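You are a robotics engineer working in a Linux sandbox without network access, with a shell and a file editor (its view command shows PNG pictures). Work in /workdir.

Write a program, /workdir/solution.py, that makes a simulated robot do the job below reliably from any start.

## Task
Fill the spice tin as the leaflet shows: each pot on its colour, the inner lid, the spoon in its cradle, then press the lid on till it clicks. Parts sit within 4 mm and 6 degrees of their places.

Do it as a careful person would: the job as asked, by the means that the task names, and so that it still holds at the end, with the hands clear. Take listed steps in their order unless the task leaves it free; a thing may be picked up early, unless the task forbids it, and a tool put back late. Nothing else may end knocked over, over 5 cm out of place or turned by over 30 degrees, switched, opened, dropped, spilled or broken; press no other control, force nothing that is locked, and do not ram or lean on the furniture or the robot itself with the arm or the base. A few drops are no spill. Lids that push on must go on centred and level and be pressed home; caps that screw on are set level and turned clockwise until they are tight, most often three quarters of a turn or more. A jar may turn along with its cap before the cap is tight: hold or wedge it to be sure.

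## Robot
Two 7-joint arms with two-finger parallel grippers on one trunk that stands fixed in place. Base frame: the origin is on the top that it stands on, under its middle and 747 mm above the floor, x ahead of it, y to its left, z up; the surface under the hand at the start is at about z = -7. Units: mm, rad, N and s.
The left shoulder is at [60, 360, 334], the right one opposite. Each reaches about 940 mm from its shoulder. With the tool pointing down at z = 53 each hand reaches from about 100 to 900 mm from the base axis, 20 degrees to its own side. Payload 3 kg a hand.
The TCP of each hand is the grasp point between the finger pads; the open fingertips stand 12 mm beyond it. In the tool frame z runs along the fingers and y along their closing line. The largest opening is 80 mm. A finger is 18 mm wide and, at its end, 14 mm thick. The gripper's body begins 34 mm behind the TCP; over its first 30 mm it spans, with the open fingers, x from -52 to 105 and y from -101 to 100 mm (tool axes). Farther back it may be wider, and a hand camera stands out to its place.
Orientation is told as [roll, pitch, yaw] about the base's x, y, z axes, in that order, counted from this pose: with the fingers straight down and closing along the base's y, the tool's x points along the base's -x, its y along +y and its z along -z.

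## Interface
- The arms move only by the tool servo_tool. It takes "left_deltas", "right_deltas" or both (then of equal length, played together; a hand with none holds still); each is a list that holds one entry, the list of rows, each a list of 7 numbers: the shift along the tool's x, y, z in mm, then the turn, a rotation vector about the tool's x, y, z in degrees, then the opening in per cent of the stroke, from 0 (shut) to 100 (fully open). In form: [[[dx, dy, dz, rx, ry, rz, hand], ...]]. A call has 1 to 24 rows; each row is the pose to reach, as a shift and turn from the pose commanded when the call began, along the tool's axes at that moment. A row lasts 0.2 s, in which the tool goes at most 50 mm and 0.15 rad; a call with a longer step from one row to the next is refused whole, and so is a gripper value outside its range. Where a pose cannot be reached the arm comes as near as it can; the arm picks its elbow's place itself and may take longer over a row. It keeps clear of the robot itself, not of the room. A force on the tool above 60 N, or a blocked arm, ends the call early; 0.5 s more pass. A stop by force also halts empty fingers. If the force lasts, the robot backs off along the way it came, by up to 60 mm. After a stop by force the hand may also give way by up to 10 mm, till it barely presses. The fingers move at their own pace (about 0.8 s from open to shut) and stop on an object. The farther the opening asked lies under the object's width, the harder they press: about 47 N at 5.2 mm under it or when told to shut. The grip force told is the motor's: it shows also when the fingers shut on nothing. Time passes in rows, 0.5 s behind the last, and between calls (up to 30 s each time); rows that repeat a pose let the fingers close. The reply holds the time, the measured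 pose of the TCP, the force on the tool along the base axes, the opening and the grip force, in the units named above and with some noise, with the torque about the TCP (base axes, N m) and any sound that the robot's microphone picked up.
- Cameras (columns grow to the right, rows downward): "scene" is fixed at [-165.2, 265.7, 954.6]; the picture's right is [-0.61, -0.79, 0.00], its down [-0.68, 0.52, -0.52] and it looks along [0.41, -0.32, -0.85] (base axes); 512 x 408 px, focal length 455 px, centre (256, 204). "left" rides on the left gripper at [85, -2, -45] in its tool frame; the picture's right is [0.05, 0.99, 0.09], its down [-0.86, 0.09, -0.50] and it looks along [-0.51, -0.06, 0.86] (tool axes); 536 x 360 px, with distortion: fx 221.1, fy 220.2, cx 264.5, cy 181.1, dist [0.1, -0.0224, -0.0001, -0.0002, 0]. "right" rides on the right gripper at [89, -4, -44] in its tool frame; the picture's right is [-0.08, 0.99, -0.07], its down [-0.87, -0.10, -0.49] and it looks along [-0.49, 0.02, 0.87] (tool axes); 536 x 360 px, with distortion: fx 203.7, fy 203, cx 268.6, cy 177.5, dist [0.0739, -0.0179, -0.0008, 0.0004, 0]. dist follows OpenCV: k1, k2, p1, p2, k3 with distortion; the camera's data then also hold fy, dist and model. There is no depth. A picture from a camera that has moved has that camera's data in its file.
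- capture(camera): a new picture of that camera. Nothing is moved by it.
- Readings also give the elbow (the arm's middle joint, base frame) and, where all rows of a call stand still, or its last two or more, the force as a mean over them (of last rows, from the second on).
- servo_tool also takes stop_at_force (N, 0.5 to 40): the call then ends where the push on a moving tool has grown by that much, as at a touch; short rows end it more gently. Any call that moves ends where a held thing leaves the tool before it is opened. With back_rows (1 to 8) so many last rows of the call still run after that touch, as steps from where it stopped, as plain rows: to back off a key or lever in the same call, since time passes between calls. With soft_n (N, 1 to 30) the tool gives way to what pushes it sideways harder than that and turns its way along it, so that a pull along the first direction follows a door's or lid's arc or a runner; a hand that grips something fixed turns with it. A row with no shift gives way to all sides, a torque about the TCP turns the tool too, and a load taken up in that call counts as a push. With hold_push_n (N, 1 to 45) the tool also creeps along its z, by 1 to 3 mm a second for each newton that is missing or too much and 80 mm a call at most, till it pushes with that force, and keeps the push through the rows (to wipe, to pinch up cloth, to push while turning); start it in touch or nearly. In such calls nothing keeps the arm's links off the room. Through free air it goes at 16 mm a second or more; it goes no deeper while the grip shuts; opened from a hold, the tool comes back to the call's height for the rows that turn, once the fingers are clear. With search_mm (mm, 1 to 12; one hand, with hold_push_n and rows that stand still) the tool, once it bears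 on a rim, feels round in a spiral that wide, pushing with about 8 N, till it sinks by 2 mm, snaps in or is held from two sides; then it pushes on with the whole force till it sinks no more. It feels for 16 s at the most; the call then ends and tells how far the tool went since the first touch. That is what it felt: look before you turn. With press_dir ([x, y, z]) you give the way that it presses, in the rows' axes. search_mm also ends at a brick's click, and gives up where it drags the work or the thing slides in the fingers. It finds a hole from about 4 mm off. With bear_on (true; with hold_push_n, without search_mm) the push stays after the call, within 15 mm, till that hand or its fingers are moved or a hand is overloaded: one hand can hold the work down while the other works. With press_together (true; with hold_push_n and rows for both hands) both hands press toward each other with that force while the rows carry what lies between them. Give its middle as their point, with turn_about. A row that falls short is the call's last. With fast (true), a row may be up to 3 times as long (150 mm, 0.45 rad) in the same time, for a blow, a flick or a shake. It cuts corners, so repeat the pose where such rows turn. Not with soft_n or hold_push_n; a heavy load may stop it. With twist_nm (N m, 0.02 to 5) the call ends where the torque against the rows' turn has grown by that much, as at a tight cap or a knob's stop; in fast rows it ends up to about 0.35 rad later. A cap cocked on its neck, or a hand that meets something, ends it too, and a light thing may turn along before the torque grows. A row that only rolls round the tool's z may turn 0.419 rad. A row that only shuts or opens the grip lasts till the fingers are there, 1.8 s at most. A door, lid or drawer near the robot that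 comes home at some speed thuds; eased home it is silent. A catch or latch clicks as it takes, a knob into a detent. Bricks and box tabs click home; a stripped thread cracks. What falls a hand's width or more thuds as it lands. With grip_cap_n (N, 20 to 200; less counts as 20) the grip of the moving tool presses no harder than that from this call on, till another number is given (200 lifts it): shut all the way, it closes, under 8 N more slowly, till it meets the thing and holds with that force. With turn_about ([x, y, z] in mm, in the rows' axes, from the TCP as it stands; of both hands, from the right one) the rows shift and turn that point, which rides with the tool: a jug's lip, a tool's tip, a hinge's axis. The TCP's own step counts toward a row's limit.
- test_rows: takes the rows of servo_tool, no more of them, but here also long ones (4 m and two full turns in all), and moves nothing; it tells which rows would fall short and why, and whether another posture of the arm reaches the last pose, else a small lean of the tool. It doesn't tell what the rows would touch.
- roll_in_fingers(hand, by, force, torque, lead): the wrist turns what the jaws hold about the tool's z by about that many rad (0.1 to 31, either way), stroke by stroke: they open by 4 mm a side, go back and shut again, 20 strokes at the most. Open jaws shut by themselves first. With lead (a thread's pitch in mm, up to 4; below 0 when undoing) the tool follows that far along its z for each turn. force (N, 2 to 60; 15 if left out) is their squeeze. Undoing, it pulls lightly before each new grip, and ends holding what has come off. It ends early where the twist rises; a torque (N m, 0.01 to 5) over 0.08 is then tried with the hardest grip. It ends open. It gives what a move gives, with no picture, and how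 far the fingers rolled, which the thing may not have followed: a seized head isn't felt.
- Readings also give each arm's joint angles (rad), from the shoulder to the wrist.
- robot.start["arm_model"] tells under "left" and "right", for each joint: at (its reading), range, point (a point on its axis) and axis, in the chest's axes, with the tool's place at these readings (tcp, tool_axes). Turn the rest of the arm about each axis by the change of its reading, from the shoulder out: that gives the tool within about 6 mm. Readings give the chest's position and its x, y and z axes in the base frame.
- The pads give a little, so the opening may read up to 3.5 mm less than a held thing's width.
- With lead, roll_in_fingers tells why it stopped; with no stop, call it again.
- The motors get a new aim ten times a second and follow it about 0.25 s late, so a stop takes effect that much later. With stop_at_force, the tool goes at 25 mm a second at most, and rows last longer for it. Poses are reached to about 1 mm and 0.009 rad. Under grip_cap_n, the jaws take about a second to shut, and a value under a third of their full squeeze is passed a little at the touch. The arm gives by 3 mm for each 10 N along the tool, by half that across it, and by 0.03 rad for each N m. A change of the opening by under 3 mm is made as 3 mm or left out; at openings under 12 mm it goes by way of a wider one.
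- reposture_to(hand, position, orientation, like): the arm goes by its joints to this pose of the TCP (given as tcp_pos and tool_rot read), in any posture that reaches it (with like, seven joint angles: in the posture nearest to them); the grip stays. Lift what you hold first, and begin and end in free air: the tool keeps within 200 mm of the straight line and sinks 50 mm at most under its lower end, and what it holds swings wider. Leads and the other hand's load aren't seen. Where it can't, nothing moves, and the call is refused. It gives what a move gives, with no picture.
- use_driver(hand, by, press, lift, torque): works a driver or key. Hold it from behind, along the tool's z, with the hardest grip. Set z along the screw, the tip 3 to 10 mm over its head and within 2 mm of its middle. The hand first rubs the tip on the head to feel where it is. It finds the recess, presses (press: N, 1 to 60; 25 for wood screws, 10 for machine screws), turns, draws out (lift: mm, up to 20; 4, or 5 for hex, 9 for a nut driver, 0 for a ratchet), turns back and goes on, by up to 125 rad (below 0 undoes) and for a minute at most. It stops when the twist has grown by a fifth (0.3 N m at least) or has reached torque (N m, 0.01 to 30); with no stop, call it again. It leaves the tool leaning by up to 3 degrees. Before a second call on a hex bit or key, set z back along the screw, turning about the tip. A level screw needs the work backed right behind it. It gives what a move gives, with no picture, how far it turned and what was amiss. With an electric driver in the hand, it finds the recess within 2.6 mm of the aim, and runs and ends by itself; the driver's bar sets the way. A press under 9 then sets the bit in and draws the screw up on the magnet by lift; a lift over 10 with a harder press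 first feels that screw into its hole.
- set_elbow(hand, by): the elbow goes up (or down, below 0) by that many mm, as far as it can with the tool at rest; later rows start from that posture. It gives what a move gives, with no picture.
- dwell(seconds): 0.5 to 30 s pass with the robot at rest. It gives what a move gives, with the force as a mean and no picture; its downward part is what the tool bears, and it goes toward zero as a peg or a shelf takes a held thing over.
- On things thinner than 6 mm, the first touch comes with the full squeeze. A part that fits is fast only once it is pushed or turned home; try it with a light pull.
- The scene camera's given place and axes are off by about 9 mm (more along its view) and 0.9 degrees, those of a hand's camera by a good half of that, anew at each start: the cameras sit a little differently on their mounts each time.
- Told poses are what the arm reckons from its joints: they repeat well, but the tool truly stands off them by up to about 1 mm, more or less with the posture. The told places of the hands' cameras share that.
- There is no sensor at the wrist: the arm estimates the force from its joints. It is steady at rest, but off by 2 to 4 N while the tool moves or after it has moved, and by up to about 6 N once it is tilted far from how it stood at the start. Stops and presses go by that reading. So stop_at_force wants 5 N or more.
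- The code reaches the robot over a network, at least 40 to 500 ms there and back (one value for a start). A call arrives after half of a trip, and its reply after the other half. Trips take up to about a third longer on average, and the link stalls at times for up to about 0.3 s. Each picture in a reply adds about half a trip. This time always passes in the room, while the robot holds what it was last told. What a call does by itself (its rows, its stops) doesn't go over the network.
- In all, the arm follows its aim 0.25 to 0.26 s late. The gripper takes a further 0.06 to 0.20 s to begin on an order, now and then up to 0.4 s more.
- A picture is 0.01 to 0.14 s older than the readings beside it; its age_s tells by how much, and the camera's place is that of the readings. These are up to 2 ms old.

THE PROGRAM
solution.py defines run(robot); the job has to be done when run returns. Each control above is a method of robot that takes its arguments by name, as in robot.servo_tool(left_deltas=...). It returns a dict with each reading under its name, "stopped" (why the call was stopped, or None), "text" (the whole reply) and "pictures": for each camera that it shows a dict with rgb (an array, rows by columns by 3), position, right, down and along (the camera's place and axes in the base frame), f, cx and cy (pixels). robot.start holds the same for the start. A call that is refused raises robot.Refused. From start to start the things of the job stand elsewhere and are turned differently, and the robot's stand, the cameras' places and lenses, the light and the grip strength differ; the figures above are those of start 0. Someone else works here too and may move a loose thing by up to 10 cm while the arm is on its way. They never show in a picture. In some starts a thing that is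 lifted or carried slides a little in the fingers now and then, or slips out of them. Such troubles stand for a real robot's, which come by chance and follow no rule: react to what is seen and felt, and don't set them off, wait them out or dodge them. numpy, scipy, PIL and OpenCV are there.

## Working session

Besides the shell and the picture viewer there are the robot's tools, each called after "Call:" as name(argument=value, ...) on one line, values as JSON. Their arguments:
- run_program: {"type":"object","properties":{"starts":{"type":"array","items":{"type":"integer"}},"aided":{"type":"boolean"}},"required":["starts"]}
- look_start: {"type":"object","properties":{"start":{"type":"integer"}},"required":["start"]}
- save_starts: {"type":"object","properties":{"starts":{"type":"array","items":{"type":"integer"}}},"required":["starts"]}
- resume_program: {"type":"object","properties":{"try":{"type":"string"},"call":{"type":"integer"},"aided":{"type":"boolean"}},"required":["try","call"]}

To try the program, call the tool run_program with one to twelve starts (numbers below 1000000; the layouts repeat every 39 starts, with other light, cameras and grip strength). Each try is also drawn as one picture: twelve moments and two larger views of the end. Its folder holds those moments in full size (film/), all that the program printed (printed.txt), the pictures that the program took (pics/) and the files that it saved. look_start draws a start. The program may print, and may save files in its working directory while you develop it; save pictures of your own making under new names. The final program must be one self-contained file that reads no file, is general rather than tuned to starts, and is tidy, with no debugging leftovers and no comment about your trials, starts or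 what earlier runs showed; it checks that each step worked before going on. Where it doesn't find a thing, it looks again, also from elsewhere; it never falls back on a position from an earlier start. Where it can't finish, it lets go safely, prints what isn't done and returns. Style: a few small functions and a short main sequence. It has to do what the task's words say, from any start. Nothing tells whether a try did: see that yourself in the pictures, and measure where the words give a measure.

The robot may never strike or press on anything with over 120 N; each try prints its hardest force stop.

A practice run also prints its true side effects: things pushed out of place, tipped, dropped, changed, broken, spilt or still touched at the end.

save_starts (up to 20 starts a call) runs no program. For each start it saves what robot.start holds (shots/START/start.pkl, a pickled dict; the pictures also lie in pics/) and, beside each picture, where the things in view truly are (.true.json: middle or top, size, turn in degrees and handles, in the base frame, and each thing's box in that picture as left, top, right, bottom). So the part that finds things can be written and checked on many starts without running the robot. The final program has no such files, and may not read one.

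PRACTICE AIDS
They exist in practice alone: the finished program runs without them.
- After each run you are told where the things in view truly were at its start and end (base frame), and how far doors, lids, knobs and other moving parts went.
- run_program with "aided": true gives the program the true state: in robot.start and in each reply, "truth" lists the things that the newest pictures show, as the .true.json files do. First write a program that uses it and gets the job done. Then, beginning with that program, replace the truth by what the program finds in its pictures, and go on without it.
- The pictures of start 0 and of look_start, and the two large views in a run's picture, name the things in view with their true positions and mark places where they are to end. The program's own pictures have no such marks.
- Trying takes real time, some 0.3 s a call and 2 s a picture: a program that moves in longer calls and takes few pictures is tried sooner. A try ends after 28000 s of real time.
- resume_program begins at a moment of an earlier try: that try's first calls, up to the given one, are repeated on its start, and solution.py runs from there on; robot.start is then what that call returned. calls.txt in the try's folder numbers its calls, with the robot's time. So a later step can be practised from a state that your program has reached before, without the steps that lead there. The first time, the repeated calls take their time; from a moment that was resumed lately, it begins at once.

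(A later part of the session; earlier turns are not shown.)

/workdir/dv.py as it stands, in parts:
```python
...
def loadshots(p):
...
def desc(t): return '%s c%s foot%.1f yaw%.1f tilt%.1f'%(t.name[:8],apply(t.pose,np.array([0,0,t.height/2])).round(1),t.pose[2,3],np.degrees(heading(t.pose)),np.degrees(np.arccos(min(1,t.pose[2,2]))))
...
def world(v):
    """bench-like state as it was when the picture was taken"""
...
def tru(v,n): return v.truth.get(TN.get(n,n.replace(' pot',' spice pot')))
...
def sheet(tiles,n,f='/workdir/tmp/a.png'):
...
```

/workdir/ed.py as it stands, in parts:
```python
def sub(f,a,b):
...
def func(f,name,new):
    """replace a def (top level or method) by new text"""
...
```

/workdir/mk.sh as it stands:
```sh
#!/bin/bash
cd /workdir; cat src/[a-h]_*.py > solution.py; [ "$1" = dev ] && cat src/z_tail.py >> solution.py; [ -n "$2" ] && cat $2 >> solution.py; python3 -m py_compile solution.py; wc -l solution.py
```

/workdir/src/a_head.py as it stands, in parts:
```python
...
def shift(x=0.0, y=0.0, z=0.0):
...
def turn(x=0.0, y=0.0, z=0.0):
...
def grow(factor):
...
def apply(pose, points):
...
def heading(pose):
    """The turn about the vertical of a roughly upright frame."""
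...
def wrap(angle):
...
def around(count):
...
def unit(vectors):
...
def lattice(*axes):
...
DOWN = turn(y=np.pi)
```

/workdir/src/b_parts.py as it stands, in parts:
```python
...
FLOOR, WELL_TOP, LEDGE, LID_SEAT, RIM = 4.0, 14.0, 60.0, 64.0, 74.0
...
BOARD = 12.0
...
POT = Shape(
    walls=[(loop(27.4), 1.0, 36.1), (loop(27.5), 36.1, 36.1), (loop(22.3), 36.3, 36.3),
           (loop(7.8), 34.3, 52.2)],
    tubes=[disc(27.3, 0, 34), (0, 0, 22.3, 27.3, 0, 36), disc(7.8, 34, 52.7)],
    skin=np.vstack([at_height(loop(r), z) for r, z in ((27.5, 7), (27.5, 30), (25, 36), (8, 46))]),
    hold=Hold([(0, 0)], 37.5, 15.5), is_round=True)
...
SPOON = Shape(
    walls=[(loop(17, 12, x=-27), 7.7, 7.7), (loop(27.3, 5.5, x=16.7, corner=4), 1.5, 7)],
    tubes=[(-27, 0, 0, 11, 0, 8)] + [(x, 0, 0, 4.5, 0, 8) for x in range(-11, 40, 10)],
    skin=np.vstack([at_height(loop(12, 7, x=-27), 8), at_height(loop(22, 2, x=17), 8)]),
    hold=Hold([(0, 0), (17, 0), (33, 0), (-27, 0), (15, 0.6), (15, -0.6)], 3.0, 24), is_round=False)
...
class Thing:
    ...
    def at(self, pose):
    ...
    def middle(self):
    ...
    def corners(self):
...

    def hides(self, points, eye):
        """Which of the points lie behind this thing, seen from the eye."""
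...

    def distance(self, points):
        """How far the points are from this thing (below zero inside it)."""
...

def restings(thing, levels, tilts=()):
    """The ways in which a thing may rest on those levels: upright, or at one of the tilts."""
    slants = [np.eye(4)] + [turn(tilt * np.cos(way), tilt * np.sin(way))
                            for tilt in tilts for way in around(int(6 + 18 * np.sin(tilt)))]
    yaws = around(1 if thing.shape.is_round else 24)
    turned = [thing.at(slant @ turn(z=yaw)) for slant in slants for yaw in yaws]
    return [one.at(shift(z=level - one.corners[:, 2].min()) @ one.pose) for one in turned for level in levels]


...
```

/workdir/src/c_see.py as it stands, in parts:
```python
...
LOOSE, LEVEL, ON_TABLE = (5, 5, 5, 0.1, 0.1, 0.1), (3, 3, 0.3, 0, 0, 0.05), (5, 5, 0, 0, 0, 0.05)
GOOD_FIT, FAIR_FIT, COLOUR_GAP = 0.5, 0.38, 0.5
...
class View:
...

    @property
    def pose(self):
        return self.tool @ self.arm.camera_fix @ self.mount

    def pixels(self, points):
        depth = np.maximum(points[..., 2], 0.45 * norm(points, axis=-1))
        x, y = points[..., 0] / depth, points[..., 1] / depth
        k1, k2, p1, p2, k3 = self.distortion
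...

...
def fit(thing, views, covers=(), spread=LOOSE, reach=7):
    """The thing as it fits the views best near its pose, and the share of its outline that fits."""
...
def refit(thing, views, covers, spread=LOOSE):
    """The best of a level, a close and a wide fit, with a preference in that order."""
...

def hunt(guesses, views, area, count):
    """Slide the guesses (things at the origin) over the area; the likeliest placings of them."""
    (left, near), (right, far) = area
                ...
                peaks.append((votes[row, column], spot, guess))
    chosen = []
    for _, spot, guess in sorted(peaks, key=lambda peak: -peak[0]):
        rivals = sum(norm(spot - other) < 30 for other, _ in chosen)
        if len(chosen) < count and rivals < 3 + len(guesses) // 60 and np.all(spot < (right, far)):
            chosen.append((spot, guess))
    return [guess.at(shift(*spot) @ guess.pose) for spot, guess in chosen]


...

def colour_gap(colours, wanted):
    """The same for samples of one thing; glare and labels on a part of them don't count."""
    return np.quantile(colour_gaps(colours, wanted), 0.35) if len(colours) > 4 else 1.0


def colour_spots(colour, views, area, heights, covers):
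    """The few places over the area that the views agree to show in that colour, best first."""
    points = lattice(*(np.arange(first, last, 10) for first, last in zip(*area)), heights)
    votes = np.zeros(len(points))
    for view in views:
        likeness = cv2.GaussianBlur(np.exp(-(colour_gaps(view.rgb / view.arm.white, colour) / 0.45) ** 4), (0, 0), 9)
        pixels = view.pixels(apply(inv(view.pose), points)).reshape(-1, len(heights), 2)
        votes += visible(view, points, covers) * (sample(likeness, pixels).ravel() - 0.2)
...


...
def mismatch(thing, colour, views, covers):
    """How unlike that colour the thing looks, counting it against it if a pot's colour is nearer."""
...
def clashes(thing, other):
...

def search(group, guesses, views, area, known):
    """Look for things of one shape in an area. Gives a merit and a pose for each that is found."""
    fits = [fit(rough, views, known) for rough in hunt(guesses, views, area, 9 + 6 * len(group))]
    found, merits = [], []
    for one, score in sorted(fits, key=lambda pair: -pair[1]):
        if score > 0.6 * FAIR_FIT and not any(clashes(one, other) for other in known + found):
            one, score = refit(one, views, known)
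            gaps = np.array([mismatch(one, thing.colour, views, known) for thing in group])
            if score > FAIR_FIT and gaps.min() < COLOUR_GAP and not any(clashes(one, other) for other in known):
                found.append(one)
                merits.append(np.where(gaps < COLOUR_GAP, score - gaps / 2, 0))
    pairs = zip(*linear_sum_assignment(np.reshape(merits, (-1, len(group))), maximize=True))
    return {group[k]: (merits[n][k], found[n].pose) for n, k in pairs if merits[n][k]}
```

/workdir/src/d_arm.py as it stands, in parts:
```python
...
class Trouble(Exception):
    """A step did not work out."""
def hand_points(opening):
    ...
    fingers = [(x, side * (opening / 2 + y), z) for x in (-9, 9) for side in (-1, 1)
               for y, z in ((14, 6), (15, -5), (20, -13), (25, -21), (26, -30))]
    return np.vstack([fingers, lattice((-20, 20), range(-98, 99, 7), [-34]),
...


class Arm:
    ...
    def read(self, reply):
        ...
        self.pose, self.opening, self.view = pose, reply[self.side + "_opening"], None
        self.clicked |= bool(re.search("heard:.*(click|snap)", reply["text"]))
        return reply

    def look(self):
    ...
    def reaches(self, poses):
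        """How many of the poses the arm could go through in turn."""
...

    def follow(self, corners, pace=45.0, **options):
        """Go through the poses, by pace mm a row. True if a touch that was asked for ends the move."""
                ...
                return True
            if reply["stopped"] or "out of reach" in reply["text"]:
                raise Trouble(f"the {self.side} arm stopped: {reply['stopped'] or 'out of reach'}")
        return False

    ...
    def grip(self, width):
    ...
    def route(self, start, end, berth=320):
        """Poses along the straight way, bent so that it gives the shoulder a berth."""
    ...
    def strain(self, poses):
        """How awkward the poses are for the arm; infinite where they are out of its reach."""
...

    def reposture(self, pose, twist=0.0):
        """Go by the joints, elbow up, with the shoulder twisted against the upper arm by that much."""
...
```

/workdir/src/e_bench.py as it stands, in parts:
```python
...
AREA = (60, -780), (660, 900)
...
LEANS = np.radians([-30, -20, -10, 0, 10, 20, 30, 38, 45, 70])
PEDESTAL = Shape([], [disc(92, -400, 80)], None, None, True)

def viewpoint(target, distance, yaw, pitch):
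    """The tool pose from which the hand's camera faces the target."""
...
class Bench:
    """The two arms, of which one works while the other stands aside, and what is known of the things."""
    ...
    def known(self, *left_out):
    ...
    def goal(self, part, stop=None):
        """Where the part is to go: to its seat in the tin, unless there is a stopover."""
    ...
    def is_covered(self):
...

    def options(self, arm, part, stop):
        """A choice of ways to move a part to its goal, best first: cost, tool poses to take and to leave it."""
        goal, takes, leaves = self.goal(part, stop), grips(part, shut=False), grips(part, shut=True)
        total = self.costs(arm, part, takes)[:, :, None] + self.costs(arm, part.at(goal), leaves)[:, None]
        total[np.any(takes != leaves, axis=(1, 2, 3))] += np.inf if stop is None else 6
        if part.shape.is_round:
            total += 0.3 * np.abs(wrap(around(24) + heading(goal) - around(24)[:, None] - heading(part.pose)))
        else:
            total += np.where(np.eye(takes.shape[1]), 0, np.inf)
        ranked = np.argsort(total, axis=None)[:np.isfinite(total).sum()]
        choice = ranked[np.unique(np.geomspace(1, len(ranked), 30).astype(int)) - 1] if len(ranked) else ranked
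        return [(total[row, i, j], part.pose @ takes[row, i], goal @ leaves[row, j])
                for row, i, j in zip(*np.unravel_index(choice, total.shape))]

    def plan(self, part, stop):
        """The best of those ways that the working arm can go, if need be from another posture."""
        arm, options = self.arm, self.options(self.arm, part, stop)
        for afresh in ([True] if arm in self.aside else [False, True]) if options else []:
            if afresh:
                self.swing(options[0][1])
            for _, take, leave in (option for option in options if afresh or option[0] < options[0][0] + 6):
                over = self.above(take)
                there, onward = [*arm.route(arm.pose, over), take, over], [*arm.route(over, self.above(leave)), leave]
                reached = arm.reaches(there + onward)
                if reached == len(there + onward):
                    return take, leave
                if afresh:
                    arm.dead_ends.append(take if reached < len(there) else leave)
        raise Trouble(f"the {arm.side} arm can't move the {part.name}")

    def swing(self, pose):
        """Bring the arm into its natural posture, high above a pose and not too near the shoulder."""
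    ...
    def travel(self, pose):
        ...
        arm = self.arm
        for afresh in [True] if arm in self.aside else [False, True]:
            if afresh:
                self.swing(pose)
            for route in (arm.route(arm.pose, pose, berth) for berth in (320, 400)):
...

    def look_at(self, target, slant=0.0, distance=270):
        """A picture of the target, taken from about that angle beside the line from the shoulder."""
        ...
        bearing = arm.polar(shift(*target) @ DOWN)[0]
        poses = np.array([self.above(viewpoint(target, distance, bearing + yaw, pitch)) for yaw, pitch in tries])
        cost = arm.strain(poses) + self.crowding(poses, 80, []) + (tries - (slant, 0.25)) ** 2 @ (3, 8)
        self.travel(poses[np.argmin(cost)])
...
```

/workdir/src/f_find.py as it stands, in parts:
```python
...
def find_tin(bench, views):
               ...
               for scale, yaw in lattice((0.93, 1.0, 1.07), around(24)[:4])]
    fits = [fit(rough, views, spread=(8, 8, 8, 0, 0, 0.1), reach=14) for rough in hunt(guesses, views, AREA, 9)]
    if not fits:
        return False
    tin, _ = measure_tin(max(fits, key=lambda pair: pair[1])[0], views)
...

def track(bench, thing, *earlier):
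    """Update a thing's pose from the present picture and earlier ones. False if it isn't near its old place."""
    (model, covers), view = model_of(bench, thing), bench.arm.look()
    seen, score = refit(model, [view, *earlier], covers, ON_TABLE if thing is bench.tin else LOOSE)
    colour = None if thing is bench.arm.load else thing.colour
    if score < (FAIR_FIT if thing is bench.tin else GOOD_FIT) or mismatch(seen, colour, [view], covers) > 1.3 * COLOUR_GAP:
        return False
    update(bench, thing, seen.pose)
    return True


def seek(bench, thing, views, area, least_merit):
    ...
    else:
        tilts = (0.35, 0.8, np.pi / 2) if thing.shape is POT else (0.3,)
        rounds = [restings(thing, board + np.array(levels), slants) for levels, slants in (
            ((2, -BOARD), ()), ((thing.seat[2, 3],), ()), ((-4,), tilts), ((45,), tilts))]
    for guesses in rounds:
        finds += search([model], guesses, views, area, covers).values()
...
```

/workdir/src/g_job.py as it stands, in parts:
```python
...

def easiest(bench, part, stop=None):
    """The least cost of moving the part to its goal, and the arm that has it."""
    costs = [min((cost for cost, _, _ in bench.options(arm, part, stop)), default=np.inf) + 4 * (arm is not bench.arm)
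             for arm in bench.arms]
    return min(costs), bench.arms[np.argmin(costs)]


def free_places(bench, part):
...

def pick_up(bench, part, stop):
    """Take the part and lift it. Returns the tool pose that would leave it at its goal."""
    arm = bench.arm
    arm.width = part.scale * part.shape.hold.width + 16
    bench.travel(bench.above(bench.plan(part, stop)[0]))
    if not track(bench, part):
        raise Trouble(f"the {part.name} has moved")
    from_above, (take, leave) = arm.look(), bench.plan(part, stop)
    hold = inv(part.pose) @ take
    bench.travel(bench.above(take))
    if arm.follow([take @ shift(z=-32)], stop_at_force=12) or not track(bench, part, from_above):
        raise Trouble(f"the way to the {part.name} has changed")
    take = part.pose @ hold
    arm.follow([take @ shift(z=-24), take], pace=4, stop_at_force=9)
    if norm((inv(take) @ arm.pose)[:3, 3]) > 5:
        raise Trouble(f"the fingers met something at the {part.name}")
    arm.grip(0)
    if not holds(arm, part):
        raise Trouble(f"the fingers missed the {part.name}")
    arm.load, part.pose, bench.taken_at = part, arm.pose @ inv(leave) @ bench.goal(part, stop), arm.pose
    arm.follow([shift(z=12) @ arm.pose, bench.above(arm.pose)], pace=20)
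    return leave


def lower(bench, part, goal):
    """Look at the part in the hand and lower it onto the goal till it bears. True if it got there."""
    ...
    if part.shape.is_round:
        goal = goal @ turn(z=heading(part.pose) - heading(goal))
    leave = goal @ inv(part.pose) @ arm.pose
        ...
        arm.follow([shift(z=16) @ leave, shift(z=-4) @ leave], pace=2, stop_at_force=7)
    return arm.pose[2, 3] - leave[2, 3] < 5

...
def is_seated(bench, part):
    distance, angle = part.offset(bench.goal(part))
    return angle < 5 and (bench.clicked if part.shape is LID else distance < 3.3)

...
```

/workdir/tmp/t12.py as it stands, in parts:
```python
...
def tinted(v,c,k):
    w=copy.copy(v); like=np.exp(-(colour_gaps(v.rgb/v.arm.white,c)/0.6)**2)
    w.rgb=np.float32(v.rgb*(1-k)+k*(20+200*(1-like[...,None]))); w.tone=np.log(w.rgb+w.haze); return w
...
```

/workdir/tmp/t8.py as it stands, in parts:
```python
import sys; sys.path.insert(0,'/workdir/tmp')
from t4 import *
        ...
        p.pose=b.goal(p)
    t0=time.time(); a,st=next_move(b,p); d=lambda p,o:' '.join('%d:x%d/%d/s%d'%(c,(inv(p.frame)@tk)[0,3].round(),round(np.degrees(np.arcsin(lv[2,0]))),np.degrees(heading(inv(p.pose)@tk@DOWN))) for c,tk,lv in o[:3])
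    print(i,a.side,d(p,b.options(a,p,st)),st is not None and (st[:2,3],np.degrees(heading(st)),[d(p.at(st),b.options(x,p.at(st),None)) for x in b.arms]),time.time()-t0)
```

```bash
cd /workdir && python3 - <<'E'
from ed import *
# ---- parts
sub('b_parts','''    @property
    def frame(self):
''','''    @property
    def is_toppled(self):
        return self.shape is POT and self.pose[2, 2] < 0.6

    @property
    def frame(self):
''')
sub('b_parts','''    def hides(self, points, eye):''','''    def resting(self, attitude, level):
        """This thing at the origin in that attitude, with its lowest point at that level."""
        return self.at(shift(z=level - self.at(attitude).corners[:, 2].min()) @ attitude)

    def hides(self, points, eye):''')
sub('b_parts','''    turned = [thing.at(slant @ turn(z=yaw)) for slant in slants for yaw in yaws]
    return [one.at(shift(z=level - one.corners[:, 2].min()) @ one.pose) for one in turned for level in levels]
''','''    return [thing.resting(slant @ turn(z=yaw) @ shift(z=-thing.height / 3), level)
            for slant in slants for yaw in yaws for level in levels]
''')
# ---- arm
sub('d_arm','((14, 6), (15, -5),','((0, 6), (14, 6), (15, -5),')
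sub('d_arm','''        self.clicked |=''','''        self.elbow = reply[self.side + "_elbow"] - self.shoulder
        self.clicked |=''')
sub('d_arm','''            if reply["stopped"] or "out of reach" in reply["text"]:
''','''            if "blocked" in reply["text"] and retreat:
                self.follow([path[k - 1]], retreat=False)
            if reply["stopped"] or "out of reach" in reply["text"]:
''')
sub('d_arm','pace=45.0, **options','pace=45.0, retreat=True, **options')
sub('d_arm','''    def reposture(self''','''    def is_splayed(self):
        """Whether the elbow has swung far out to one side."""
        x, y = unit((self.pose @ shift(z=-207))[:2, 3] - self.shoulder[:2])
        return abs(self.elbow @ (-y, x, 0)) > 160

    def reposture(self''')
# ---- bench
sub('e_bench','''PEDESTAL = ''','''# Grips on a toppled pot: place along its axis, width, depth of the fingertips past the axis, the tool's two leans.
RESCUES = ([(46.5, 15.5, depth, 0, lean) for depth in (5, -1) for lean in (-90, -70, -45, 45, 60, 75, 90)]
           + [(18, 55, depth, 0, lean) for depth in (8, -4) for lean in (-150, -120, -90, -60, *range(45, 170, 15))]
           + [(width / 2, width, depth, lean, 0) for width, depth in ((36, -12), (53, 4)) for lean in (-90, 90)])
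Move = namedtuple("Move", "cost take leave width")
PEDESTAL = ''')
func('e_bench','grips','''
def grips(part):
    """Ways to hold a part: the tool's poses in its frame, before and after the fingers shut, and the widths.

    There is a row for each kind of grip and a column for each yaw. Fingers that come down askew
    turn the part into line as they shut.
    """
    (places, tips, width), scale = part.shape.hold, part.scale
    kinds = [(shift(scale * x, 0, scale * tips + 12 * np.cos(lean) + 8 * np.sin(abs(lean))), askew,
              turn(y=lean) @ DOWN, width) for x, askew in places for lean in LEANS]
    if part.is_toppled:
        kinds = [(shift(z=scale * z), 0, turn(*np.radians(leans)) @ DOWN @ shift(z=depth - 12), width)
                 for z, width, depth, *leans in RESCUES]
    yaws = np.array([turn(z=yaw) for yaw in around(2 if part.shape is SPOON else 24)])
    rows = [(place @ yaws @ turn(z=askew) @ tool, place @ yaws @ tool, scale * width) for place, askew, tool, width in kinds]
    return map(np.array, zip(*rows))
''')
func('e_bench','above','''
    def above(self, poses):
        """The tool poses, lifted so that a held part passes over the tin."""
        lifted = np.array(poses)
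        lifted[..., 2, 3] = np.maximum(poses[..., 2, 3], self.tin.pose[2, 3] + 130 * self.tin.scale + 12)
        return lifted
''')
func('a_head','raised','')
func('e_bench','costs','''
    def costs(self, arm, part, holds, widths):
        """The cost of each of these grips on the part."""
        tools = part.pose @ holds
        unsteady = 12 * (1 + np.minimum(holds[..., 2, 2], tools[..., 2, 2])) + np.abs(holds[..., 0, 3]) / 20
        failed = sum(norm((tools - tried) @ grow(60), axis=(-2, -1)) < 20 for tried in arm.dead_ends)
        costs = np.maximum(arm.strain(tools), arm.strain(self.above(tools))) + unsteady + 20 * failed
        costs[tools[..., 2, 2] > -0.3] = np.inf
        near = [thing for thing in self.known(part) if thing.distance(part.middle) < 280]
        for width in set(widths):
            chosen = np.isfinite(costs) & (widths == width)[:, None]
            costs[chosen] += self.crowding(tools[chosen], width + 15, near + [part])
        return costs
''')
func('e_bench','options','''
    def options(self, arm, part, stop):
        """A choice of moves that bring a part to its goal, best first."""
        goal, (takes, leaves, widths) = self.goal(part, stop), grips(part)
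        total = self.costs(arm, part, takes, widths)[:, :, None] + self.costs(arm, part.at(goal), leaves, widths)[:, None]
        total[np.any(takes != leaves, axis=(1, 2, 3))] += np.inf if stop is None else 6
        if part.shape.is_round:
            total += 0.3 * np.abs(wrap(around(24) + heading(goal) - around(24)[:, None] - heading(part.pose)))
        else:
            total += np.where(np.eye(takes.shape[1]), 0, np.inf)
        ranked = np.argsort(total, axis=None)[:np.isfinite(total).sum()]
        choice = ranked[np.unique(np.geomspace(1, len(ranked), 30).astype(int)) - 1] if len(ranked) else ranked
        return [Move(total[row, i, j], part.pose @ takes[row, i], goal @ leaves[row, j], widths[row])
                for row, i, j in zip(*np.unravel_index(choice, total.shape))]
''')
func('e_bench','plan','''
    def plan(self, part, stop):
        """The best of those moves that the working arm can make, if need be from another posture."""
        arm, moves = self.arm, self.options(self.arm, part, stop)
        for afresh in ([True] if arm in self.aside else [False, True]) if moves else []:
            if afresh:
                self.swing(moves[0].take)
            for move in (move for move in moves if afresh or move.cost < moves[0].cost + 6):
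                over, play = self.above(move.take), [shift(x, y, -3) @ move.leave for x, y in lattice((-3, 3), (-3, 3))]
                there, onward = [*arm.route(arm.pose, over), move.take, over], arm.route(over, self.above(move.leave)) + play
                reached = arm.reaches(there + onward)
                if reached == len(there + onward):
                    return move
                if afresh:
                    arm.dead_ends.append(move.take if reached < len(there) else move.leave)
        raise Trouble(f"the {arm.side} arm can't move the {part.name}")
''')
sub('e_bench','''        for afresh in [True] if arm in self.aside else [False, True]:
            if afresh:
                self.swing(pose)''','''        is_far = norm((pose - arm.pose)[:2, 3]) > 100
        for afresh in [True] if arm in self.aside or (is_far and arm.is_splayed() and not arm.load) else [False, True]:
            if afresh:
                self.swing(pose)''')
# ---- job
func('g_job','easiest','''
def easiest(bench, part, stop=None):
    """The least cost of moving the part to its goal, and the arm that has it. An arm with little room is spared."""
    costs = [min((move.cost for move in bench.options(arm, part, stop)), default=np.inf)
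             + 4 * (arm is not bench.arm) + 9 * (bench.room(arm) < 480) for arm in bench.arms]
    return min(costs), bench.arms[np.argmin(costs)]
''')
func('g_job','next_move','''
def landings(part):
    """How a part may be left on a free place, and a cost for each way.

    A toppled pot is left aslant, so that it falls onto its foot, or else lying handy for a new grip.
    """
    if not part.is_toppled:
        return [(np.eye(4), 0)]
    slants = [(turn(z=way) @ turn(x=0.65), 0) for way in around(6)] + [(turn(x=np.pi / 2), 40)]
    return [(part.resting(slant @ shift(z=-part.height / 3), 1).pose, cost) for slant, cost in slants]


def next_move(bench, part):
    """The arm to use, and a stopover if the part is best stood down and taken anew on its way."""
    best = (np.inf, None, None) if bench.is_covered() or part.is_toppled else (*easiest(bench, part), None)
    for place in free_places(bench, part) if best[0] > 32 else []:
        onward = easiest(bench, part.at(place))[0] + 5
        for landing, extra in landings(part):
            if onward + extra + 12 < best[0]:
                cost, arm = easiest(bench, part, place @ landing)
                best = min(best, (cost + onward + extra, arm, place @ landing), key=lambda move: move[0])
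    if best[0] == np.inf:
        raise Trouble(f"the {part.name} is out of reach")
    return best[1:]
''')
func('g_job','holds','')
func('g_job','pick_up','''
def pick_up(bench, part, stop):
    """Take the part and lift it. Returns the tool pose that would leave it at its goal."""
    arm, move = bench.arm, bench.plan(part, stop)
    arm.width = move.width + 16
    bench.travel(bench.above(move.take))
    if not track(bench, part):
        raise Trouble(f"the {part.name} has moved")
    from_above, move = arm.look(), bench.plan(part, stop)
    arm.width, hold = move.width + 16, inv(part.pose) @ move.take
    bench.travel(bench.above(move.take))
    if arm.follow([move.take @ shift(z=-32)], stop_at_force=12) or not track(bench, part, from_above):
        raise Trouble(f"the way to the {part.name} has changed")
    take = part.pose @ hold
    arm.follow([take @ shift(z=-24), take], pace=4, stop_at_force=9)
    is_on_board = arm.pose[2, 3] < bench.layout[2, 3] + 15
    if norm((take - arm.pose)[:3, 3]) < 5 or is_on_board:
        arm.grip(0)
    if not 5 < arm.opening < move.width + 4:
        arm.dead_ends.append(take)
        raise Trouble(f"the fingers missed the {part.name}")
    arm.load, part.pose, bench.taken_at = part, arm.pose @ inv(move.leave) @ bench.goal(part, stop), arm.pose
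    arm.follow([shift(z=12) @ arm.pose, bench.above(arm.pose)], pace=20)
    return move.leave
''')
sub('g_job','goal @ turn(z=heading(part.pose) - heading(goal))','goal @ turn(z=heading(inv(goal) @ part.pose))')
sub('g_job','''    arm = bench.arm
    track(bench, part)
    if part.shape.is_round:''','''    arm, as_taken = bench.arm, part.pose
    track(bench, part)
    slack = 5 + max(0, (part.pose - as_taken)[2, 3])
    if part.shape.is_round:''')
sub('g_job','return arm.pose[2, 3] - leave[2, 3] < 5','return arm.pose[2, 3] - leave[2, 3] < slack')
sub('g_job','return angle < 5 and','return angle < (7 if part.shape is POT else 5) and')
func('f_find','track','''
def track(bench, thing, *earlier):
    """Update a thing's pose from the present picture and earlier ones. False if it isn't near its old place."""
    (model, covers), view = model_of(bench, thing), bench.arm.look()
    seen, score = refit(model, [view, *earlier], covers, ON_TABLE if thing is bench.tin else LOOSE)
    least = FAIR_FIT if thing is bench.tin or norm(seen.middle - model.middle) < 4 else GOOD_FIT
    if score < least or (thing is not bench.arm.load and mismatch(seen, thing.colour, [view], covers) > 1.3 * COLOUR_GAP):
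        return False
    update(bench, thing, seen.pose)
    return True
''')
E
grep -n "raised" src/[a-h]*.py
cat > tmp/x2.py <<'E'
def _run(robot):
    b=Bench(robot); find_everything(b); rng=np.random.default_rng(int(abs(b.tin.pose[1,3])*100))
    for part in b.parts[:7]+[b.parts[rng.choice([7,9])]]:
        try:
            if part.pose is None: find(b,part)
            a=rng.uniform(0,7); r=rng.uniform(74,118)*b.tin.scale if part.shape is POT else rng.uniform(110,190)
            if part.shape is not POT: a=np.arctan2(*apply(inv(b.tin.pose),part.middle)[1::-1])
            stop=b.tin.pose@turn(z=a)@shift(r,0,90); arm=easiest(b,part,stop)[1]; b.use(arm)
            leave=pick_up(b,part,stop); b.travel(b.above(leave)); arm.load=None; arm.grip(40); let_go(b)
            spot=np.r_[part.middle[:2],b.layout[2,3]+30]; n=len(_S['shots']); arm.look()
            b.look_at(spot,0,240,.5); b.look_at(spot,arm.sign*1.0,270,-.1); b.look_at(spot,-arm.sign*1.6,270,-.1)
            _log('DROP',part.name,n,_true(part),round(r)); part.pose=None
        except Trouble: back_off(b)
E
python3 - <<'E'
import sys; sys.path.insert(0,'/workdir')
from ed import *
sub('e_bench','def look_at(self, target, slant=0.0, distance=270):','def look_at(self, target, slant=0.0, distance=270, pitch=0.25):')
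sub('e_bench','viewpoint(target, distance, bearing + yaw, pitch)) for yaw, pitch in tries','viewpoint(target, distance, bearing + yaw, lean)) for yaw, lean in tries')
sub('e_bench','(tries - (slant, 0.25))','(tries - (slant, pitch))')
E
./mk.sh dev tmp/x2.py; cat tmp/t8.py
```

```text
1249 solution.py
import sys; sys.path.insert(0,'/workdir/tmp')
from t4 import *
for i in [4,8,21,35,37,38]:
    b=mkbench(i)
    b.arm=b.arms[1]
    for p in b.parts:
        if p.name=='spoon': break
        p.pose=b.goal(p)
    t0=time.time(); a,st=next_move(b,p); d=lambda p,o:' '.join('%d:x%d/%d/s%d'%(c,(inv(p.frame)@tk)[0,3].round(),round(np.degrees(np.arcsin(lv[2,0]))),np.degrees(heading(inv(p.pose)@tk@DOWN))) for c,tk,lv in o[:3])
    print(i,a.side,d(p,b.options(a,p,st)),st is not None and (st[:2,3],np.degrees(heading(st)),[d(p.at(st),b.options(x,p.at(st),None)) for x in b.arms]),time.time()-t0)
```

```bash
cd /workdir && cat > tmp/t13.py <<'E'
import sys; sys.path.insert(0,'/workdir/tmp')
from t4 import *
def md(b,p,a,st):
    m=b.options(a,p,st)[0]; return '%s%d/%d,%d'%(a.side[0].upper(),m.cost,np.degrees(np.arccos(-m.take[2,2]))+.5,np.degrees(np.arccos(-m.leave[2,2]))+.5)+(' w%d'%m.width if p.is_toppled else '')
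b=mkbench(4); p=b.parts[0]
for yaw in (0,1,2,3,4,5):
    p.pose=shift(307,-156,35.5)@turn(z=yaw-.1)@turn(x=-np.pi/2)@shift(z=-p.height/2); t0=time.time()
    try: a,st=next_move(b,p); print(yaw,md(b,p,a,st),desc(p.at(st)),round(time.time()-t0,1))
    except Trouble as e: print(yaw,e,round(time.time()-t0,1))
for i in (0,4,5,15,21,23,27,29,31,34,35,37):
    b=mkbench(i); out=[]; t0=time.time()
    for p in b.parts:
        s=p.name[:3]+':'
        for _ in range(3):
            a,st=next_move(b,p); s+=md(b,p,a,st); b.arm=a; p.pose=b.goal(p,st)
            if st is None: break
            s+='>'
        out.append(s)
    print(i,' '.join(out),round(time.time()-t0,1))
E
python3 tmp/t13.py
```

```text
0 L20/0,54 w59 purple c[430.1 137.6  42.7] foot20.0 yaw-155.0 tilt37.2 1.6
1 L18/25,33 w16 purple c[422.3  48.   42.7] foot20.0 yaw-35.0 tilt37.2 1.8
2 L24/33,68 w59 purple c[271.9  66.1  42.7] foot20.0 yaw85.0 tilt37.2 1.8
3 R21/0,53 w59 purple c[268.6  61.4  42.7] foot20.0 yaw25.0 tilt37.2 1.5
4 R23/21,68 w59 purple c[271.9  66.1  42.7] foot20.0 yaw85.0 tilt37.2 1.8
5 L34/25,33 w16 purple c[435.  127.2  42.7] foot20.0 yaw25.0 tilt37.2 1.8
0 pur:L9/10,10 red:L10/10,10 yel:L9/0,0 ora:L9/0,0 gre:R9/0,0 blu:R10/10,10 bla:R9/0,0 inn:R8/0,0 spo:L8/20,20 lid:R9/20,20 0.9
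4 pur:L9/0,0 yel:L10/10,10 ora:L9/0,0 gre:L9/0,0 blu:L9/0,0 bla:L10/10,10 inn:L9/0,0 spo:R26/45,45 lid:R11/20,20 0.6
5 pur:L9/0,0 red:L9/0,0 yel:L9/0,0 ora:R10/10,10 gre:R10/0,0 blu:L10/10,10 bla:L12/20,20 inn:L9/10,10 spo:L9/10,10 lid:L7/0,0 0.8
15 pur:L13/20,20 red:L10/10,10 yel:L9/10,10 ora:L15/20,20 gre:L23/20,20 blu:L27/20,20 bla:L9/0,0>R9/0,0 inn:L12/20,20 spo:L19/45,45 lid:L11/20,20 0.9
21 pur:L9/0,0 red:L12/10,10 yel:L9/0,0 ora:L9/0,0 gre:R9/0,0 blu:R10/10,10 bla:R9/0,0 inn:R8/0,0 spo:R22/45,45 lid:R9/10,10 0.8
23 pur:L9/0,0 red:R12/20,20 yel:R10/0,0 ora:R10/0,0 gre:R9/0,0 blu:R10/10,10 bla:R9/0,0 inn:R9/0,0 spo:L17/10,10 lid:R9/10,10 0.8
27 pur:L14/10,10 red:L9/10,10 yel:L10/10,10 ora:L19/20,20 gre:L13/10,10 blu:L10/10,10>R11/10,10 bla:L19/20,20 inn:L12/20,20 spo:R11/10,10 lid:L10/20,20 0.9
29 pur:R9/0,0 red:L9/0,0 yel:L9/0,0 ora:L18/38,38>L10/10,10 gre:L11/10,10 blu:L11/10,10 bla:L12/20,20 inn:L9/10,10 spo:L8/20,20 lid:L8/10,10 1.1
31 pur:L13/20,20 red:L13/20,20 yel:L10/0,0 gre:L17/20,20 blu:L17/20,20 bla:L18/20,20 inn:L11/20,20 spo:L14/38,38 lid:L10/20,20 0.5
34 pur:L12/20,20 red:L9/0,0 yel:L9/0,0 ora:L12/10,10 gre:L13/10,10 blu:L20/20,20 bla:L14/20,20 inn:L9/10,10 spo:L18/38,38 lid:L9/10,10 0.6
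35 pur:L13/20,20 red:L33/30,30 yel:L10/10,10 ora:L20/20,20 gre:L30/30,30 blu:L27/30,30 bla:L29/30,30 inn:L13/20,20 spo:L10/20,20>L25/45,45 lid:L12/20,20 1.9
37 pur:L9/0,0 red:L9/0,0 yel:L10/10,10 ora:L9/0,0 gre:L9/0,0 blu:R10/10,10 bla:R9/0,0 inn:R8/0,0 spo:L25/0,0 lid:R9/20,20 0.9
```

```bash
cd /workdir && sed -i 's/tools\[..., 2, 2\] > -0.3\]/tools[..., 2, 2] > -0.48]/' src/e_bench.py && python3 tmp/t13.py | head -6; ./mk.sh dev tmp/x2.py
```

```text
0 L20/0,54 w59 purple c[430.1 137.6  42.7] foot20.0 yaw-155.0 tilt37.2 1.2
1 L18/25,33 w16 purple c[422.3  48.   42.7] foot20.0 yaw-35.0 tilt37.2 1.3
2 L28/0,53 w38 purple c[423.1  57.9  42.7] foot20.0 yaw-155.0 tilt37.2 1.3
3 R21/0,53 w59 purple c[268.6  61.4  42.7] foot20.0 yaw25.0 tilt37.2 1.1
4 L29/0,53 w38 purple c[435.  127.2  42.7] foot20.0 yaw25.0 tilt37.2 1.3
5 L34/25,33 w16 purple c[435.  127.2  42.7] foot20.0 yaw25.0 tilt37.2 1.3
1249 solution.py
```

Call:
run_program(starts=[9,10,52], aided=true)

```text
start 9: the program ran to its end; ended at 414 s after 289 calls; force stops 0; side effects: spice cardamom was dropped, not set down; picture: runs/017_start9/film.png
truly, at the start (base frame, mm): yellow spice pot middle [403.0, 262.0, 34.0], turned 6.0 degrees; red spice pot middle [357.0, 180.0, 34.0], turned 102.0 degrees; green spice pot middle [432.0, 374.0, 23.0], turned -82.0 degrees; black spice pot middle [276.0, 270.0, 34.0], turned -16.0 degrees; blue spice pot middle [503.0, 200.0, 34.0], turned -159.0 degrees; orange spice pot middle [253.0, 176.0, 34.0], turned 160.0 degrees; purple spice pot middle [299.0, 364.0, 23.0], turned -39.0 degrees; flat inner lid middle [424.0, -246.0, 18.0], turned -132.0 degrees; brass spice spoon middle [250.0, -229.0, 19.0], turned -90.0 degrees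; spice tin lid middle [292.0, -430.0, 30.0], turned 148.0 degrees; leaflet middle [639.0, -114.0, 130.0], turned -89.0 degrees; steel spice tin middle [331.0, -28.0, 44.0], turned -90.0 degrees; white prep board middle [360.0, -104.0, 6.0], turned -90.0 degrees
truly, at the end (base frame, mm): yellow spice pot middle [218.0, 52.0, 35.0], turned 56.0 degrees; red spice pot middle [279.0, 3.0, 38.0], turned 174.0 degrees; green spice pot middle [303.0, 111.0, 35.0], turned -173.0 degrees; black spice pot middle [331.0, 26.0, 39.0], turned 1.0 degrees; blue spice pot middle [379.0, -53.0, 39.0], turned -119.0 degrees; orange spice pot middle [333.0, -81.0, 39.0], turned 159.0 degrees; purple spice pot middle [377.0, -139.0, 35.0], turned -157.0 degrees; flat inner lid middle [424.0, -246.0, 18.0], turned -132.0 degrees; brass spice spoon middle [248.0, -181.0, 18.0], turned -117.0 degrees; spice tin lid middle [295.0, -247.0, 36.0], turned 171.0 degrees; white prep board middle [360.0, -104.0, 6.0], turned -90.0 degrees; steel spice tin middle [331.0, -28.0, 44.0], turned -90.0 degrees; leaflet middle [639.0, -114.0, 130.0], turned -89.0 degrees; wooden tasting tray middle [557.0, 917.0, 8.0], turned -90.0 degrees

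start 10: the program ran to its end; ended at 388 s after 298 calls; force stops 0; side effects: none; picture: runs/017_start10/film.png
truly, at the start (base frame, mm): yellow spice pot middle [291.0, 227.0, 32.0], turned -88.0 degrees; red spice pot middle [358.0, 259.0, 32.0], turned 57.0 degrees; green spice pot middle [439.0, 204.0, 32.0], turned 20.0 degrees; black spice pot middle [312.0, 403.0, 21.0], turned -113.0 degrees; blue spice pot middle [226.0, 145.0, 32.0], turned -96.0 degrees; orange spice pot middle [500.0, 77.0, 32.0], turned -169.0 degrees; purple spice pot middle [230.0, 257.0, 32.0], turned 139.0 degrees; flat inner lid middle [418.0, -204.0, 16.0], turned -10.0 degrees; spice tin lid middle [276.0, -429.0, 28.0], turned 66.0 degrees; leaflet middle [648.0, -61.0, 128.0], turned -89.0 degrees; white prep board middle [361.0, -69.0, 4.0], turned -89.0 degrees; steel spice tin middle [331.0, 8.0, 43.0], turned -89.0 degrees
truly, at the end (base frame, mm): yellow spice pot middle [335.0, -48.0, 37.0], turned 175.0 degrees; red spice pot middle [258.0, -139.0, 33.0], turned -79.0 degrees; green spice pot middle [-52.0, 139.0, 22.0], turned -28.0 degrees; black spice pot middle [175.0, 399.0, 22.0], turned -51.0 degrees; blue spice pot middle [116.0, 19.0, 20.0], turned 81.0 degrees; orange spice pot middle [90.0, -45.0, 20.0], turned 104.0 degrees; purple spice pot middle [556.0, 211.0, 21.0], turned 69.0 degrees; flat inner lid middle [418.0, -204.0, 16.0], turned -10.0 degrees; brass spice spoon middle [259.0, -213.0, 17.0], turned 93.0 degrees; spice tin lid middle [325.0, -148.0, 71.0], turned 91.0 degrees; white prep board middle [361.0, -69.0, 4.0], turned -89.0 degrees; steel spice tin middle [331.0, 8.0, 43.0], turned -89.0 degrees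; leaflet middle [648.0, -61.0, 128.0], turned -89.0 degrees; wooden tasting tray middle [553.0, 911.0, 5.0], turned -89.0 degrees; white spoon middle [543.0, 900.0, 5.0], turned -74.0 degrees

start 52: the program ran to its end; ended at 407 s after 303 calls; force stops 0; side effects: spice turmeric on the floor; picture: runs/017_start52/film.png
truly, at the start (base frame, mm): yellow spice pot middle [376.0, 242.0, 36.0], turned 151.0 degrees; red spice pot middle [230.0, 138.0, 36.0], turned 71.0 degrees; green spice pot middle [463.0, -39.0, 36.0], turned -90.0 degrees; black spice pot middle [492.0, 49.0, 36.0], turned -144.0 degrees; blue spice pot middle [498.0, 155.0, 36.0], turned -81.0 degrees; orange spice pot middle [168.0, 238.0, 31.0], turned -84.0 degrees; purple spice pot middle [461.0, 255.0, 36.0], turned -179.0 degrees; flat inner lid middle [397.0, -290.0, 18.0], turned -109.0 degrees; brass spice spoon middle [237.0, -285.0, 20.0], turned -91.0 degrees; spice tin lid middle [287.0, -569.0, 32.0], turned 113.0 degrees; leaflet middle [637.0, -163.0, 130.0], turned -91.0 degrees; white prep board middle [352.0, -158.0, 6.0], turned -91.0 degrees; steel spice tin middle [324.0, -78.0, 47.0], turned -91.0 degrees
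truly, at the end (base frame, mm): red spice pot middle [454.0, -133.0, 37.0], turned 64.0 degrees; green spice pot middle [271.0, -221.0, 36.0], turned 3.0 degrees; black spice pot middle [378.0, -53.0, 42.0], turned -27.0 degrees; blue spice pot middle [361.0, 135.0, 35.0], turned -7.0 degrees; orange spice pot middle [107.0, -194.0, 26.0], turned -61.0 degrees; purple spice pot middle [327.0, -18.0, 42.0], turned -140.0 degrees; flat inner lid middle [392.0, -273.0, 18.0], turned -74.0 degrees; brass spice spoon middle [237.0, -285.0, 20.0], turned -91.0 degrees; spice tin lid middle [287.0, -569.0, 32.0], turned 113.0 degrees; white prep board middle [352.0, -158.0, 6.0], turned -91.0 degrees; leaflet middle [637.0, -163.0, 130.0], turned -91.0 degrees; steel spice tin middle [324.0, -78.0, 47.0], turned -91.0 degrees; wooden tasting tray middle [574.0, 779.0, 8.0], turned -93.0 degrees; white spoon middle [563.0, 769.0, 8.0], turned -78.0 degrees
```

```bash
cd /workdir; grep -h "DROP\|TROUBLE" runs/017_*/log.txt | cut -c1-150; cat > tmp/t14.py <<'E'
import sys; sys.path.insert(0,'/workdir')
from dv import *
import dv
def drops(pat):
    for d in sorted(glob.glob(f'runs/{pat}*')):
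        arms,V,T=loadshots(d+'/shots.pkl')
        for m in re.finditer(r'DROP (\D+) (\d+)',open(d+'/log.txt').read()):
            n=int(m[2]); yield d,m[1],n,V
if __name__=='__main__':
    tiles=[]
    for d,name,n,V in drops('017'):
        t=next((tru(v,name) for v in V[n+3:n-1:-1] if tru(v,name)),None)
        if t and t['tilt']>10 and len(tiles)<24:
            for v in V[n:n+4]:
                u=v.pixels(apply(inv(v.pose),np.array(t['centre'])))
                tiles.append(cv2.getRectSubPix(np.uint8(v.rgb[...,::-1]),(150,150),tuple(map(float,u))))
    sheet(tiles,8)
E
python3 tmp/t14.py
```

```text
 150.1 DROP purple pot 21 ERR [-158.3 -133.3  101.4] ttilt 0 94
 182.6 DROP red pot 28 ERR [30.1 39.6 87.7] ttilt 90 106
 215.4 DROP yellow pot 35 ERR [  9.7 -26.6  86.1] ttilt 90 84
 251.3 DROP orange pot 42 ERR [115.8  48.9 101.8] ttilt 139 108
 284.4 DROP green pot 49 ERR [ 301.7 -185.8  100.2] ttilt 90 98
 318.6 DROP blue pot 56 ERR [ 15.5 -12.4  89.8] ttilt 90 107
 352.6 DROP black pot 63 ERR [  74.  -317.    98.8] ttilt 90 109
 387.9 DROP lid 70 ERR [-12.7  11.8  57.3] ttilt 21 147
 143.9 DROP purple pot 20 ERR [-11.   35.6  90.4] ttilt 90 95
 178.4 DROP red pot 27 ERR [-28.3  30.2  94.4] ttilt 90 103
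 214.1 DROP yellow pot 34 ERR [ 773.3 -947.   845.4] ttilt 90 114
 263.1 DROP orange pot 41 ERR [118.8  62.1 102.9] ttilt 90 112
 298.2 DROP green pot 48 ERR [72.7 23.1 95.7] ttilt 0 121
 336.3 DROP blue pot 55 ERR [ -22.1 -107.    96.1] ttilt 139 108
 371.1 DROP black pot 62 ERR [ 35.8 -12.7  90.1] ttilt 90 90
 407.1 DROP inner lid 69 ERR [ -7.   22.1 130. ] dyaw 2.9 ttilt 0 183
 149.5 DROP purple pot 20 ERR [-9.  22.3 90.7] ttilt 90 97
 184.9 DROP red pot 27 ERR [-15.9  15.1  85.5] ttilt 0 83
 220.2 DROP yellow pot 34 ERR [ 40.  -15.9  87. ] ttilt 90 96
 256.7 DROP orange pot 41 ERR [-22.7 -16.4  83.7] ttilt 90 74
 294.2 DROP green pot 48 ERR [  3.5 -30.8  87.9] ttilt 90 111
 330.7 DROP blue pot 55 ERR [ 19.3 -13.   84.6] ttilt 90 77
 374.7 DROP black pot 62 ERR [-2.7 23.  83.6] ttilt 90 77
 413.4 DROP lid 69 ERR [18.3 40.3 93.4] ttilt 4 180
```

View /workdir/tmp/a.png

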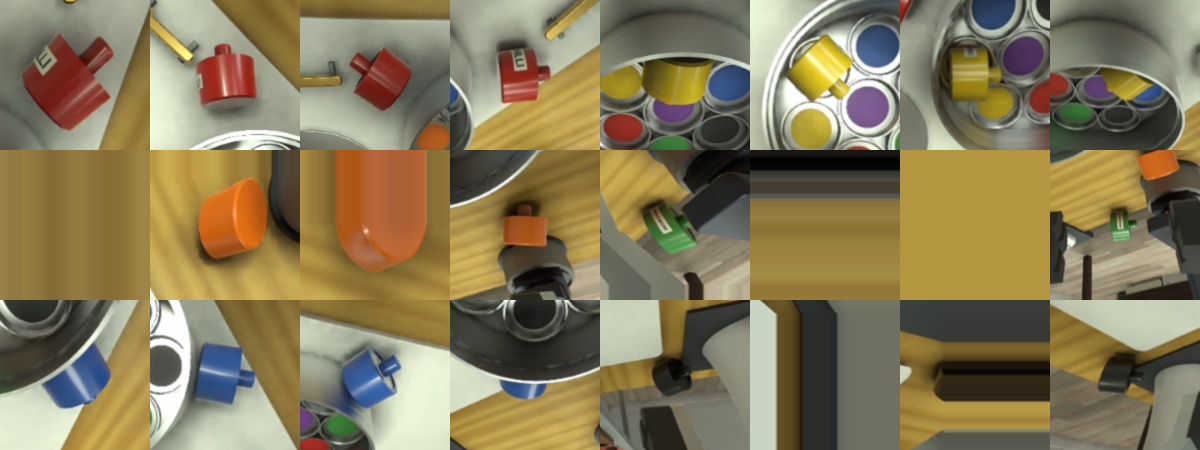

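```bash
cd /workdir && python3 - <<'E'
from ed import *
func('c_see','colour_spots','')
func('c_see','colour_gap','')
func('c_see','colour_gaps','''
def colour_gap(colours, wanted):
    """How unlike the wanted colour the samples are; glare and labels on a part of them don't count."""
    def traits(rgb):
        grey = np.mean(rgb, axis=-1, keepdims=True)
        hue = (rgb - grey) / np.hypot(norm(rgb - grey, axis=-1, keepdims=True), 0.17)
        return np.concatenate([hue, 0.45 * np.log(grey + 0.15)], axis=-1)

    if len(colours) < 5:
        return 1.0
    return np.quantile(norm(traits(colours) - traits(np.array(wanted)), axis=1), 0.35)
''')
sub('c_see','''    chosen = []
    for _, spot, guess in sorted(peaks, key=lambda peak: -peak[0]):
        rivals = sum(norm(spot - other) < 30 for other, _ in chosen)
        if len(chosen) < count and rivals < 3 + len(guesses) // 60 and np.all(spot < (right, far)):
            chosen.append((spot, guess))
    return [guess.at(shift(*spot) @ guess.pose) for spot, guess in chosen]
''','''    taken = np.zeros((0, 2))
    for _, spot, guess in sorted(peaks, key=lambda peak: -peak[0]):
        if np.sum(norm(taken - spot, axis=1) < 30) < 3 + len(guesses) // 20:
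            taken = np.vstack([taken, spot])
            yield guess.at(shift(*spot) @ guess.pose)
''')
sub('c_see','def hunt(guesses, views, area, count):','def hunt(guesses, views, area):')
sub('c_see','over the area; the likeliest placings of them.','over the area. Yields placings of them, likeliest first.')
func('c_see','search','''
def search(group, guesses, views, area, known):
    """Look for things of one shape in an area. Gives a merit and a pose for each that is found."""
    def gaps(one):
        return np.array([mismatch(one, thing.colour, views, known) for thing in group])

    roughs = (one for one in itertools.islice(hunt(guesses, views, area), 400) if gaps(one).min() < 1.5 * COLOUR_GAP)
    fits = [fit(rough, views, known) for rough in itertools.islice(roughs, 15 + 6 * len(group))]
    found, merits = [], []
    for one, score in sorted(fits, key=lambda pair: -pair[1]):
        if score > 0.6 * FAIR_FIT and not any(clashes(one, other) for other in found):
            one, score = refit(one, views, known)
            gap = gaps(one)
            if score > FAIR_FIT and gap.min() < COLOUR_GAP and not any(clashes(one, other) for other in known):
                found.append(one)
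                merits.append(np.where(gap < COLOUR_GAP, score - gap / 2, 0))
    pairs = zip(*linear_sum_assignment(np.reshape(merits, (-1, len(group))), maximize=True))
    return {group[k]: (merits[n][k], found[n].pose) for n, k in pairs if merits[n][k]}
''')
sub('f_find','''    fits = [fit(rough, views, spread=(8, 8, 8, 0, 0, 0.1), reach=14) for rough in hunt(guesses, views, AREA, 9)]
''','''    fits = [fit(rough, views, spread=(8, 8, 8, 0, 0, 0.1), reach=14)
            for rough in itertools.islice(hunt(guesses, views, AREA), 9)]
''')
sub('b_parts','''def restings(thing, levels, tilts=()):
    """The ways in which a thing may rest on those levels: upright, or at one of the tilts."""
    slants = [np.eye(4)] + [turn(tilt * np.cos(way), tilt * np.sin(way))
                            for tilt in tilts for way in around(int(6 + 18 * np.sin(tilt)))]
''','''def restings(thing, levels, tilts=(0,)):
    """The ways in which a thing may rest on those levels, at those tilts."""
    slants = [turn(tilt * np.cos(way), tilt * np.sin(way)) for tilt in tilts for way in around(int(1 + 24 * np.sin(tilt)))]
''')
sub('f_find','''        tilts = (0.35, 0.8, np.pi / 2) if thing.shape is POT else (0.3,)
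        rounds = [restings(thing, board + np.array(levels), slants) for levels, slants in (
            ((2, -BOARD), ()), ((thing.seat[2, 3],), ()), ((-4,), tilts), ((45,), tilts))]
''','''        ways = [((-BOARD, 2, thing.seat[2, 3] + 8), [0]), ((-8, LEDGE), [0.2]), ([-4], (0.4, 0.65))]
        if thing.shape is POT:
            ways[1:] = ((-BOARD, 3), (1.57, 2.43)), ((-8, 8, 24, 40), (0, 0.3, 0.6, 0.9, 1.25, 1.57))
        rounds = (restings(thing, board + np.array(levels), tilts) for levels, tilts in ways)
''')
E
cat > tmp/t15.py <<'E'
import sys; sys.path.insert(0,'/workdir/tmp')
from t14 import *
_s=dv.search; log=[]
def s2(*a):
    r=_s(*a); log.append(' '.join('%.2f/%d'%(m,np.degrees(np.arccos(min(1,p[2,2])))) for m,p in r.values()) or '-'); return r
dv.search=s2
for k,(d,name,n,V) in enumerate(drops('017')):
    if k%2!=int(sys.argv[1]): continue
    t=next((tru(v,name) for v in V[n+3:n-1:-1] if tru(v,name)),None)
    b=world(V[n]); th=b.T[name]; spot=th.middle[:2]; t0=time.time(); log.clear()
    if not t or abs(spot-t['centre'][:2]).max()>170: continue
    ok=dv.seek(b,th,V[n:n+4],(spot-180,spot+180),0.2); tl=np.degrees(np.arccos(min(1,th.pose[2,2])))
    print(d[-7:],name[:6],n,ok,(th.middle-t['centre']).round(1),'tilt %d/%d'%(tl,t['tilt']),log,round(time.time()-t0))
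E
(OMP_NUM_THREADS=1 python3 tmp/t15.py 0 > tmp/o0.txt & OMP_NUM_THREADS=1 python3 tmp/t15.py 1 > tmp/o1.txt; wait); cat tmp/o0.txt tmp/o1.txt
```

```text
start10 purple 21 True [ 0.4  0.9 -0.5] tilt 0/0 ['0.72/0'] 2
start10 yellow 35 True [ 234.4 -212.3   -4.1] tilt 76/90 ['-', '0.51/76'] 8
start52 purple 20 True [0.5 0.3 0.2] tilt 90/90 ['-', '0.54/90'] 8
start52 green  48 True [ 0.3 -0.2  0.8] tilt 0/0 ['0.59/0'] 1
start52 black  62 False [ 35.8 -12.7  90.1] tilt 0/90 ['-', '-', '0.19/76'] 21
_start9 purple 20 True [-5.8 13.1 -1. ] tilt 92/90 ['-', '0.34/92', '0.32/92'] 19
_start9 yellow 34 True [-0.2 -0.2 -0.3] tilt 90/90 ['-', '0.51/90'] 7
_start9 green  48 True [  1.8 -14.1  -1.7] tilt 94/90 ['-', '0.43/94', '-'] 16
_start9 black  62 False [-2.7 23.  83.6] tilt 0/90 ['-', '-', '-'] 22
start10 red po 28 True [ 9.  13.5 -0.7] tilt 92/90 ['-', '-', '0.39/92'] 18
start10 orange 42 True [-0.3  0.4 -0. ] tilt 138/139 ['-', '0.72/138'] 7
start10 blue p 56 True [-0.5  0.9  0.1] tilt 90/90 ['-', '0.68/90'] 5
start10 lid 70 True [-0.1  0.4 -1.8] tilt 20/21 ['-', '0.62/20'] 5
start52 red po 27 True [-0.8  1.5  1.1] tilt 91/90 ['-', '0.63/91'] 8
start52 orange 41 True [ 0.8 -0.4 -0.2] tilt 89/90 ['-', '0.54/89'] 6
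start52 blue p 55 True [ 4.2  9.3 13. ] tilt 41/139 ['-', '-', '0.51/41'] 19
start52 inner  69 True [ 0.5  0.3 -0.2] tilt 0/0 ['0.65/0'] 4
_start9 red po 27 True [-0.  -0.2 -0.6] tilt 0/0 ['0.64/0'] 2
_start9 orange 41 True [-0.5 -0.1 -1.1] tilt 89/90 ['-', '0.51/89'] 8
_start9 blue p 55 True [ 0.4 -0.2 -0.8] tilt 89/90 ['-', '0.47/88', '0.47/89'] 18
_start9 lid 69 True [-0.3 -0.  -1.5] tilt 3/4 ['0.65/3'] 2
```

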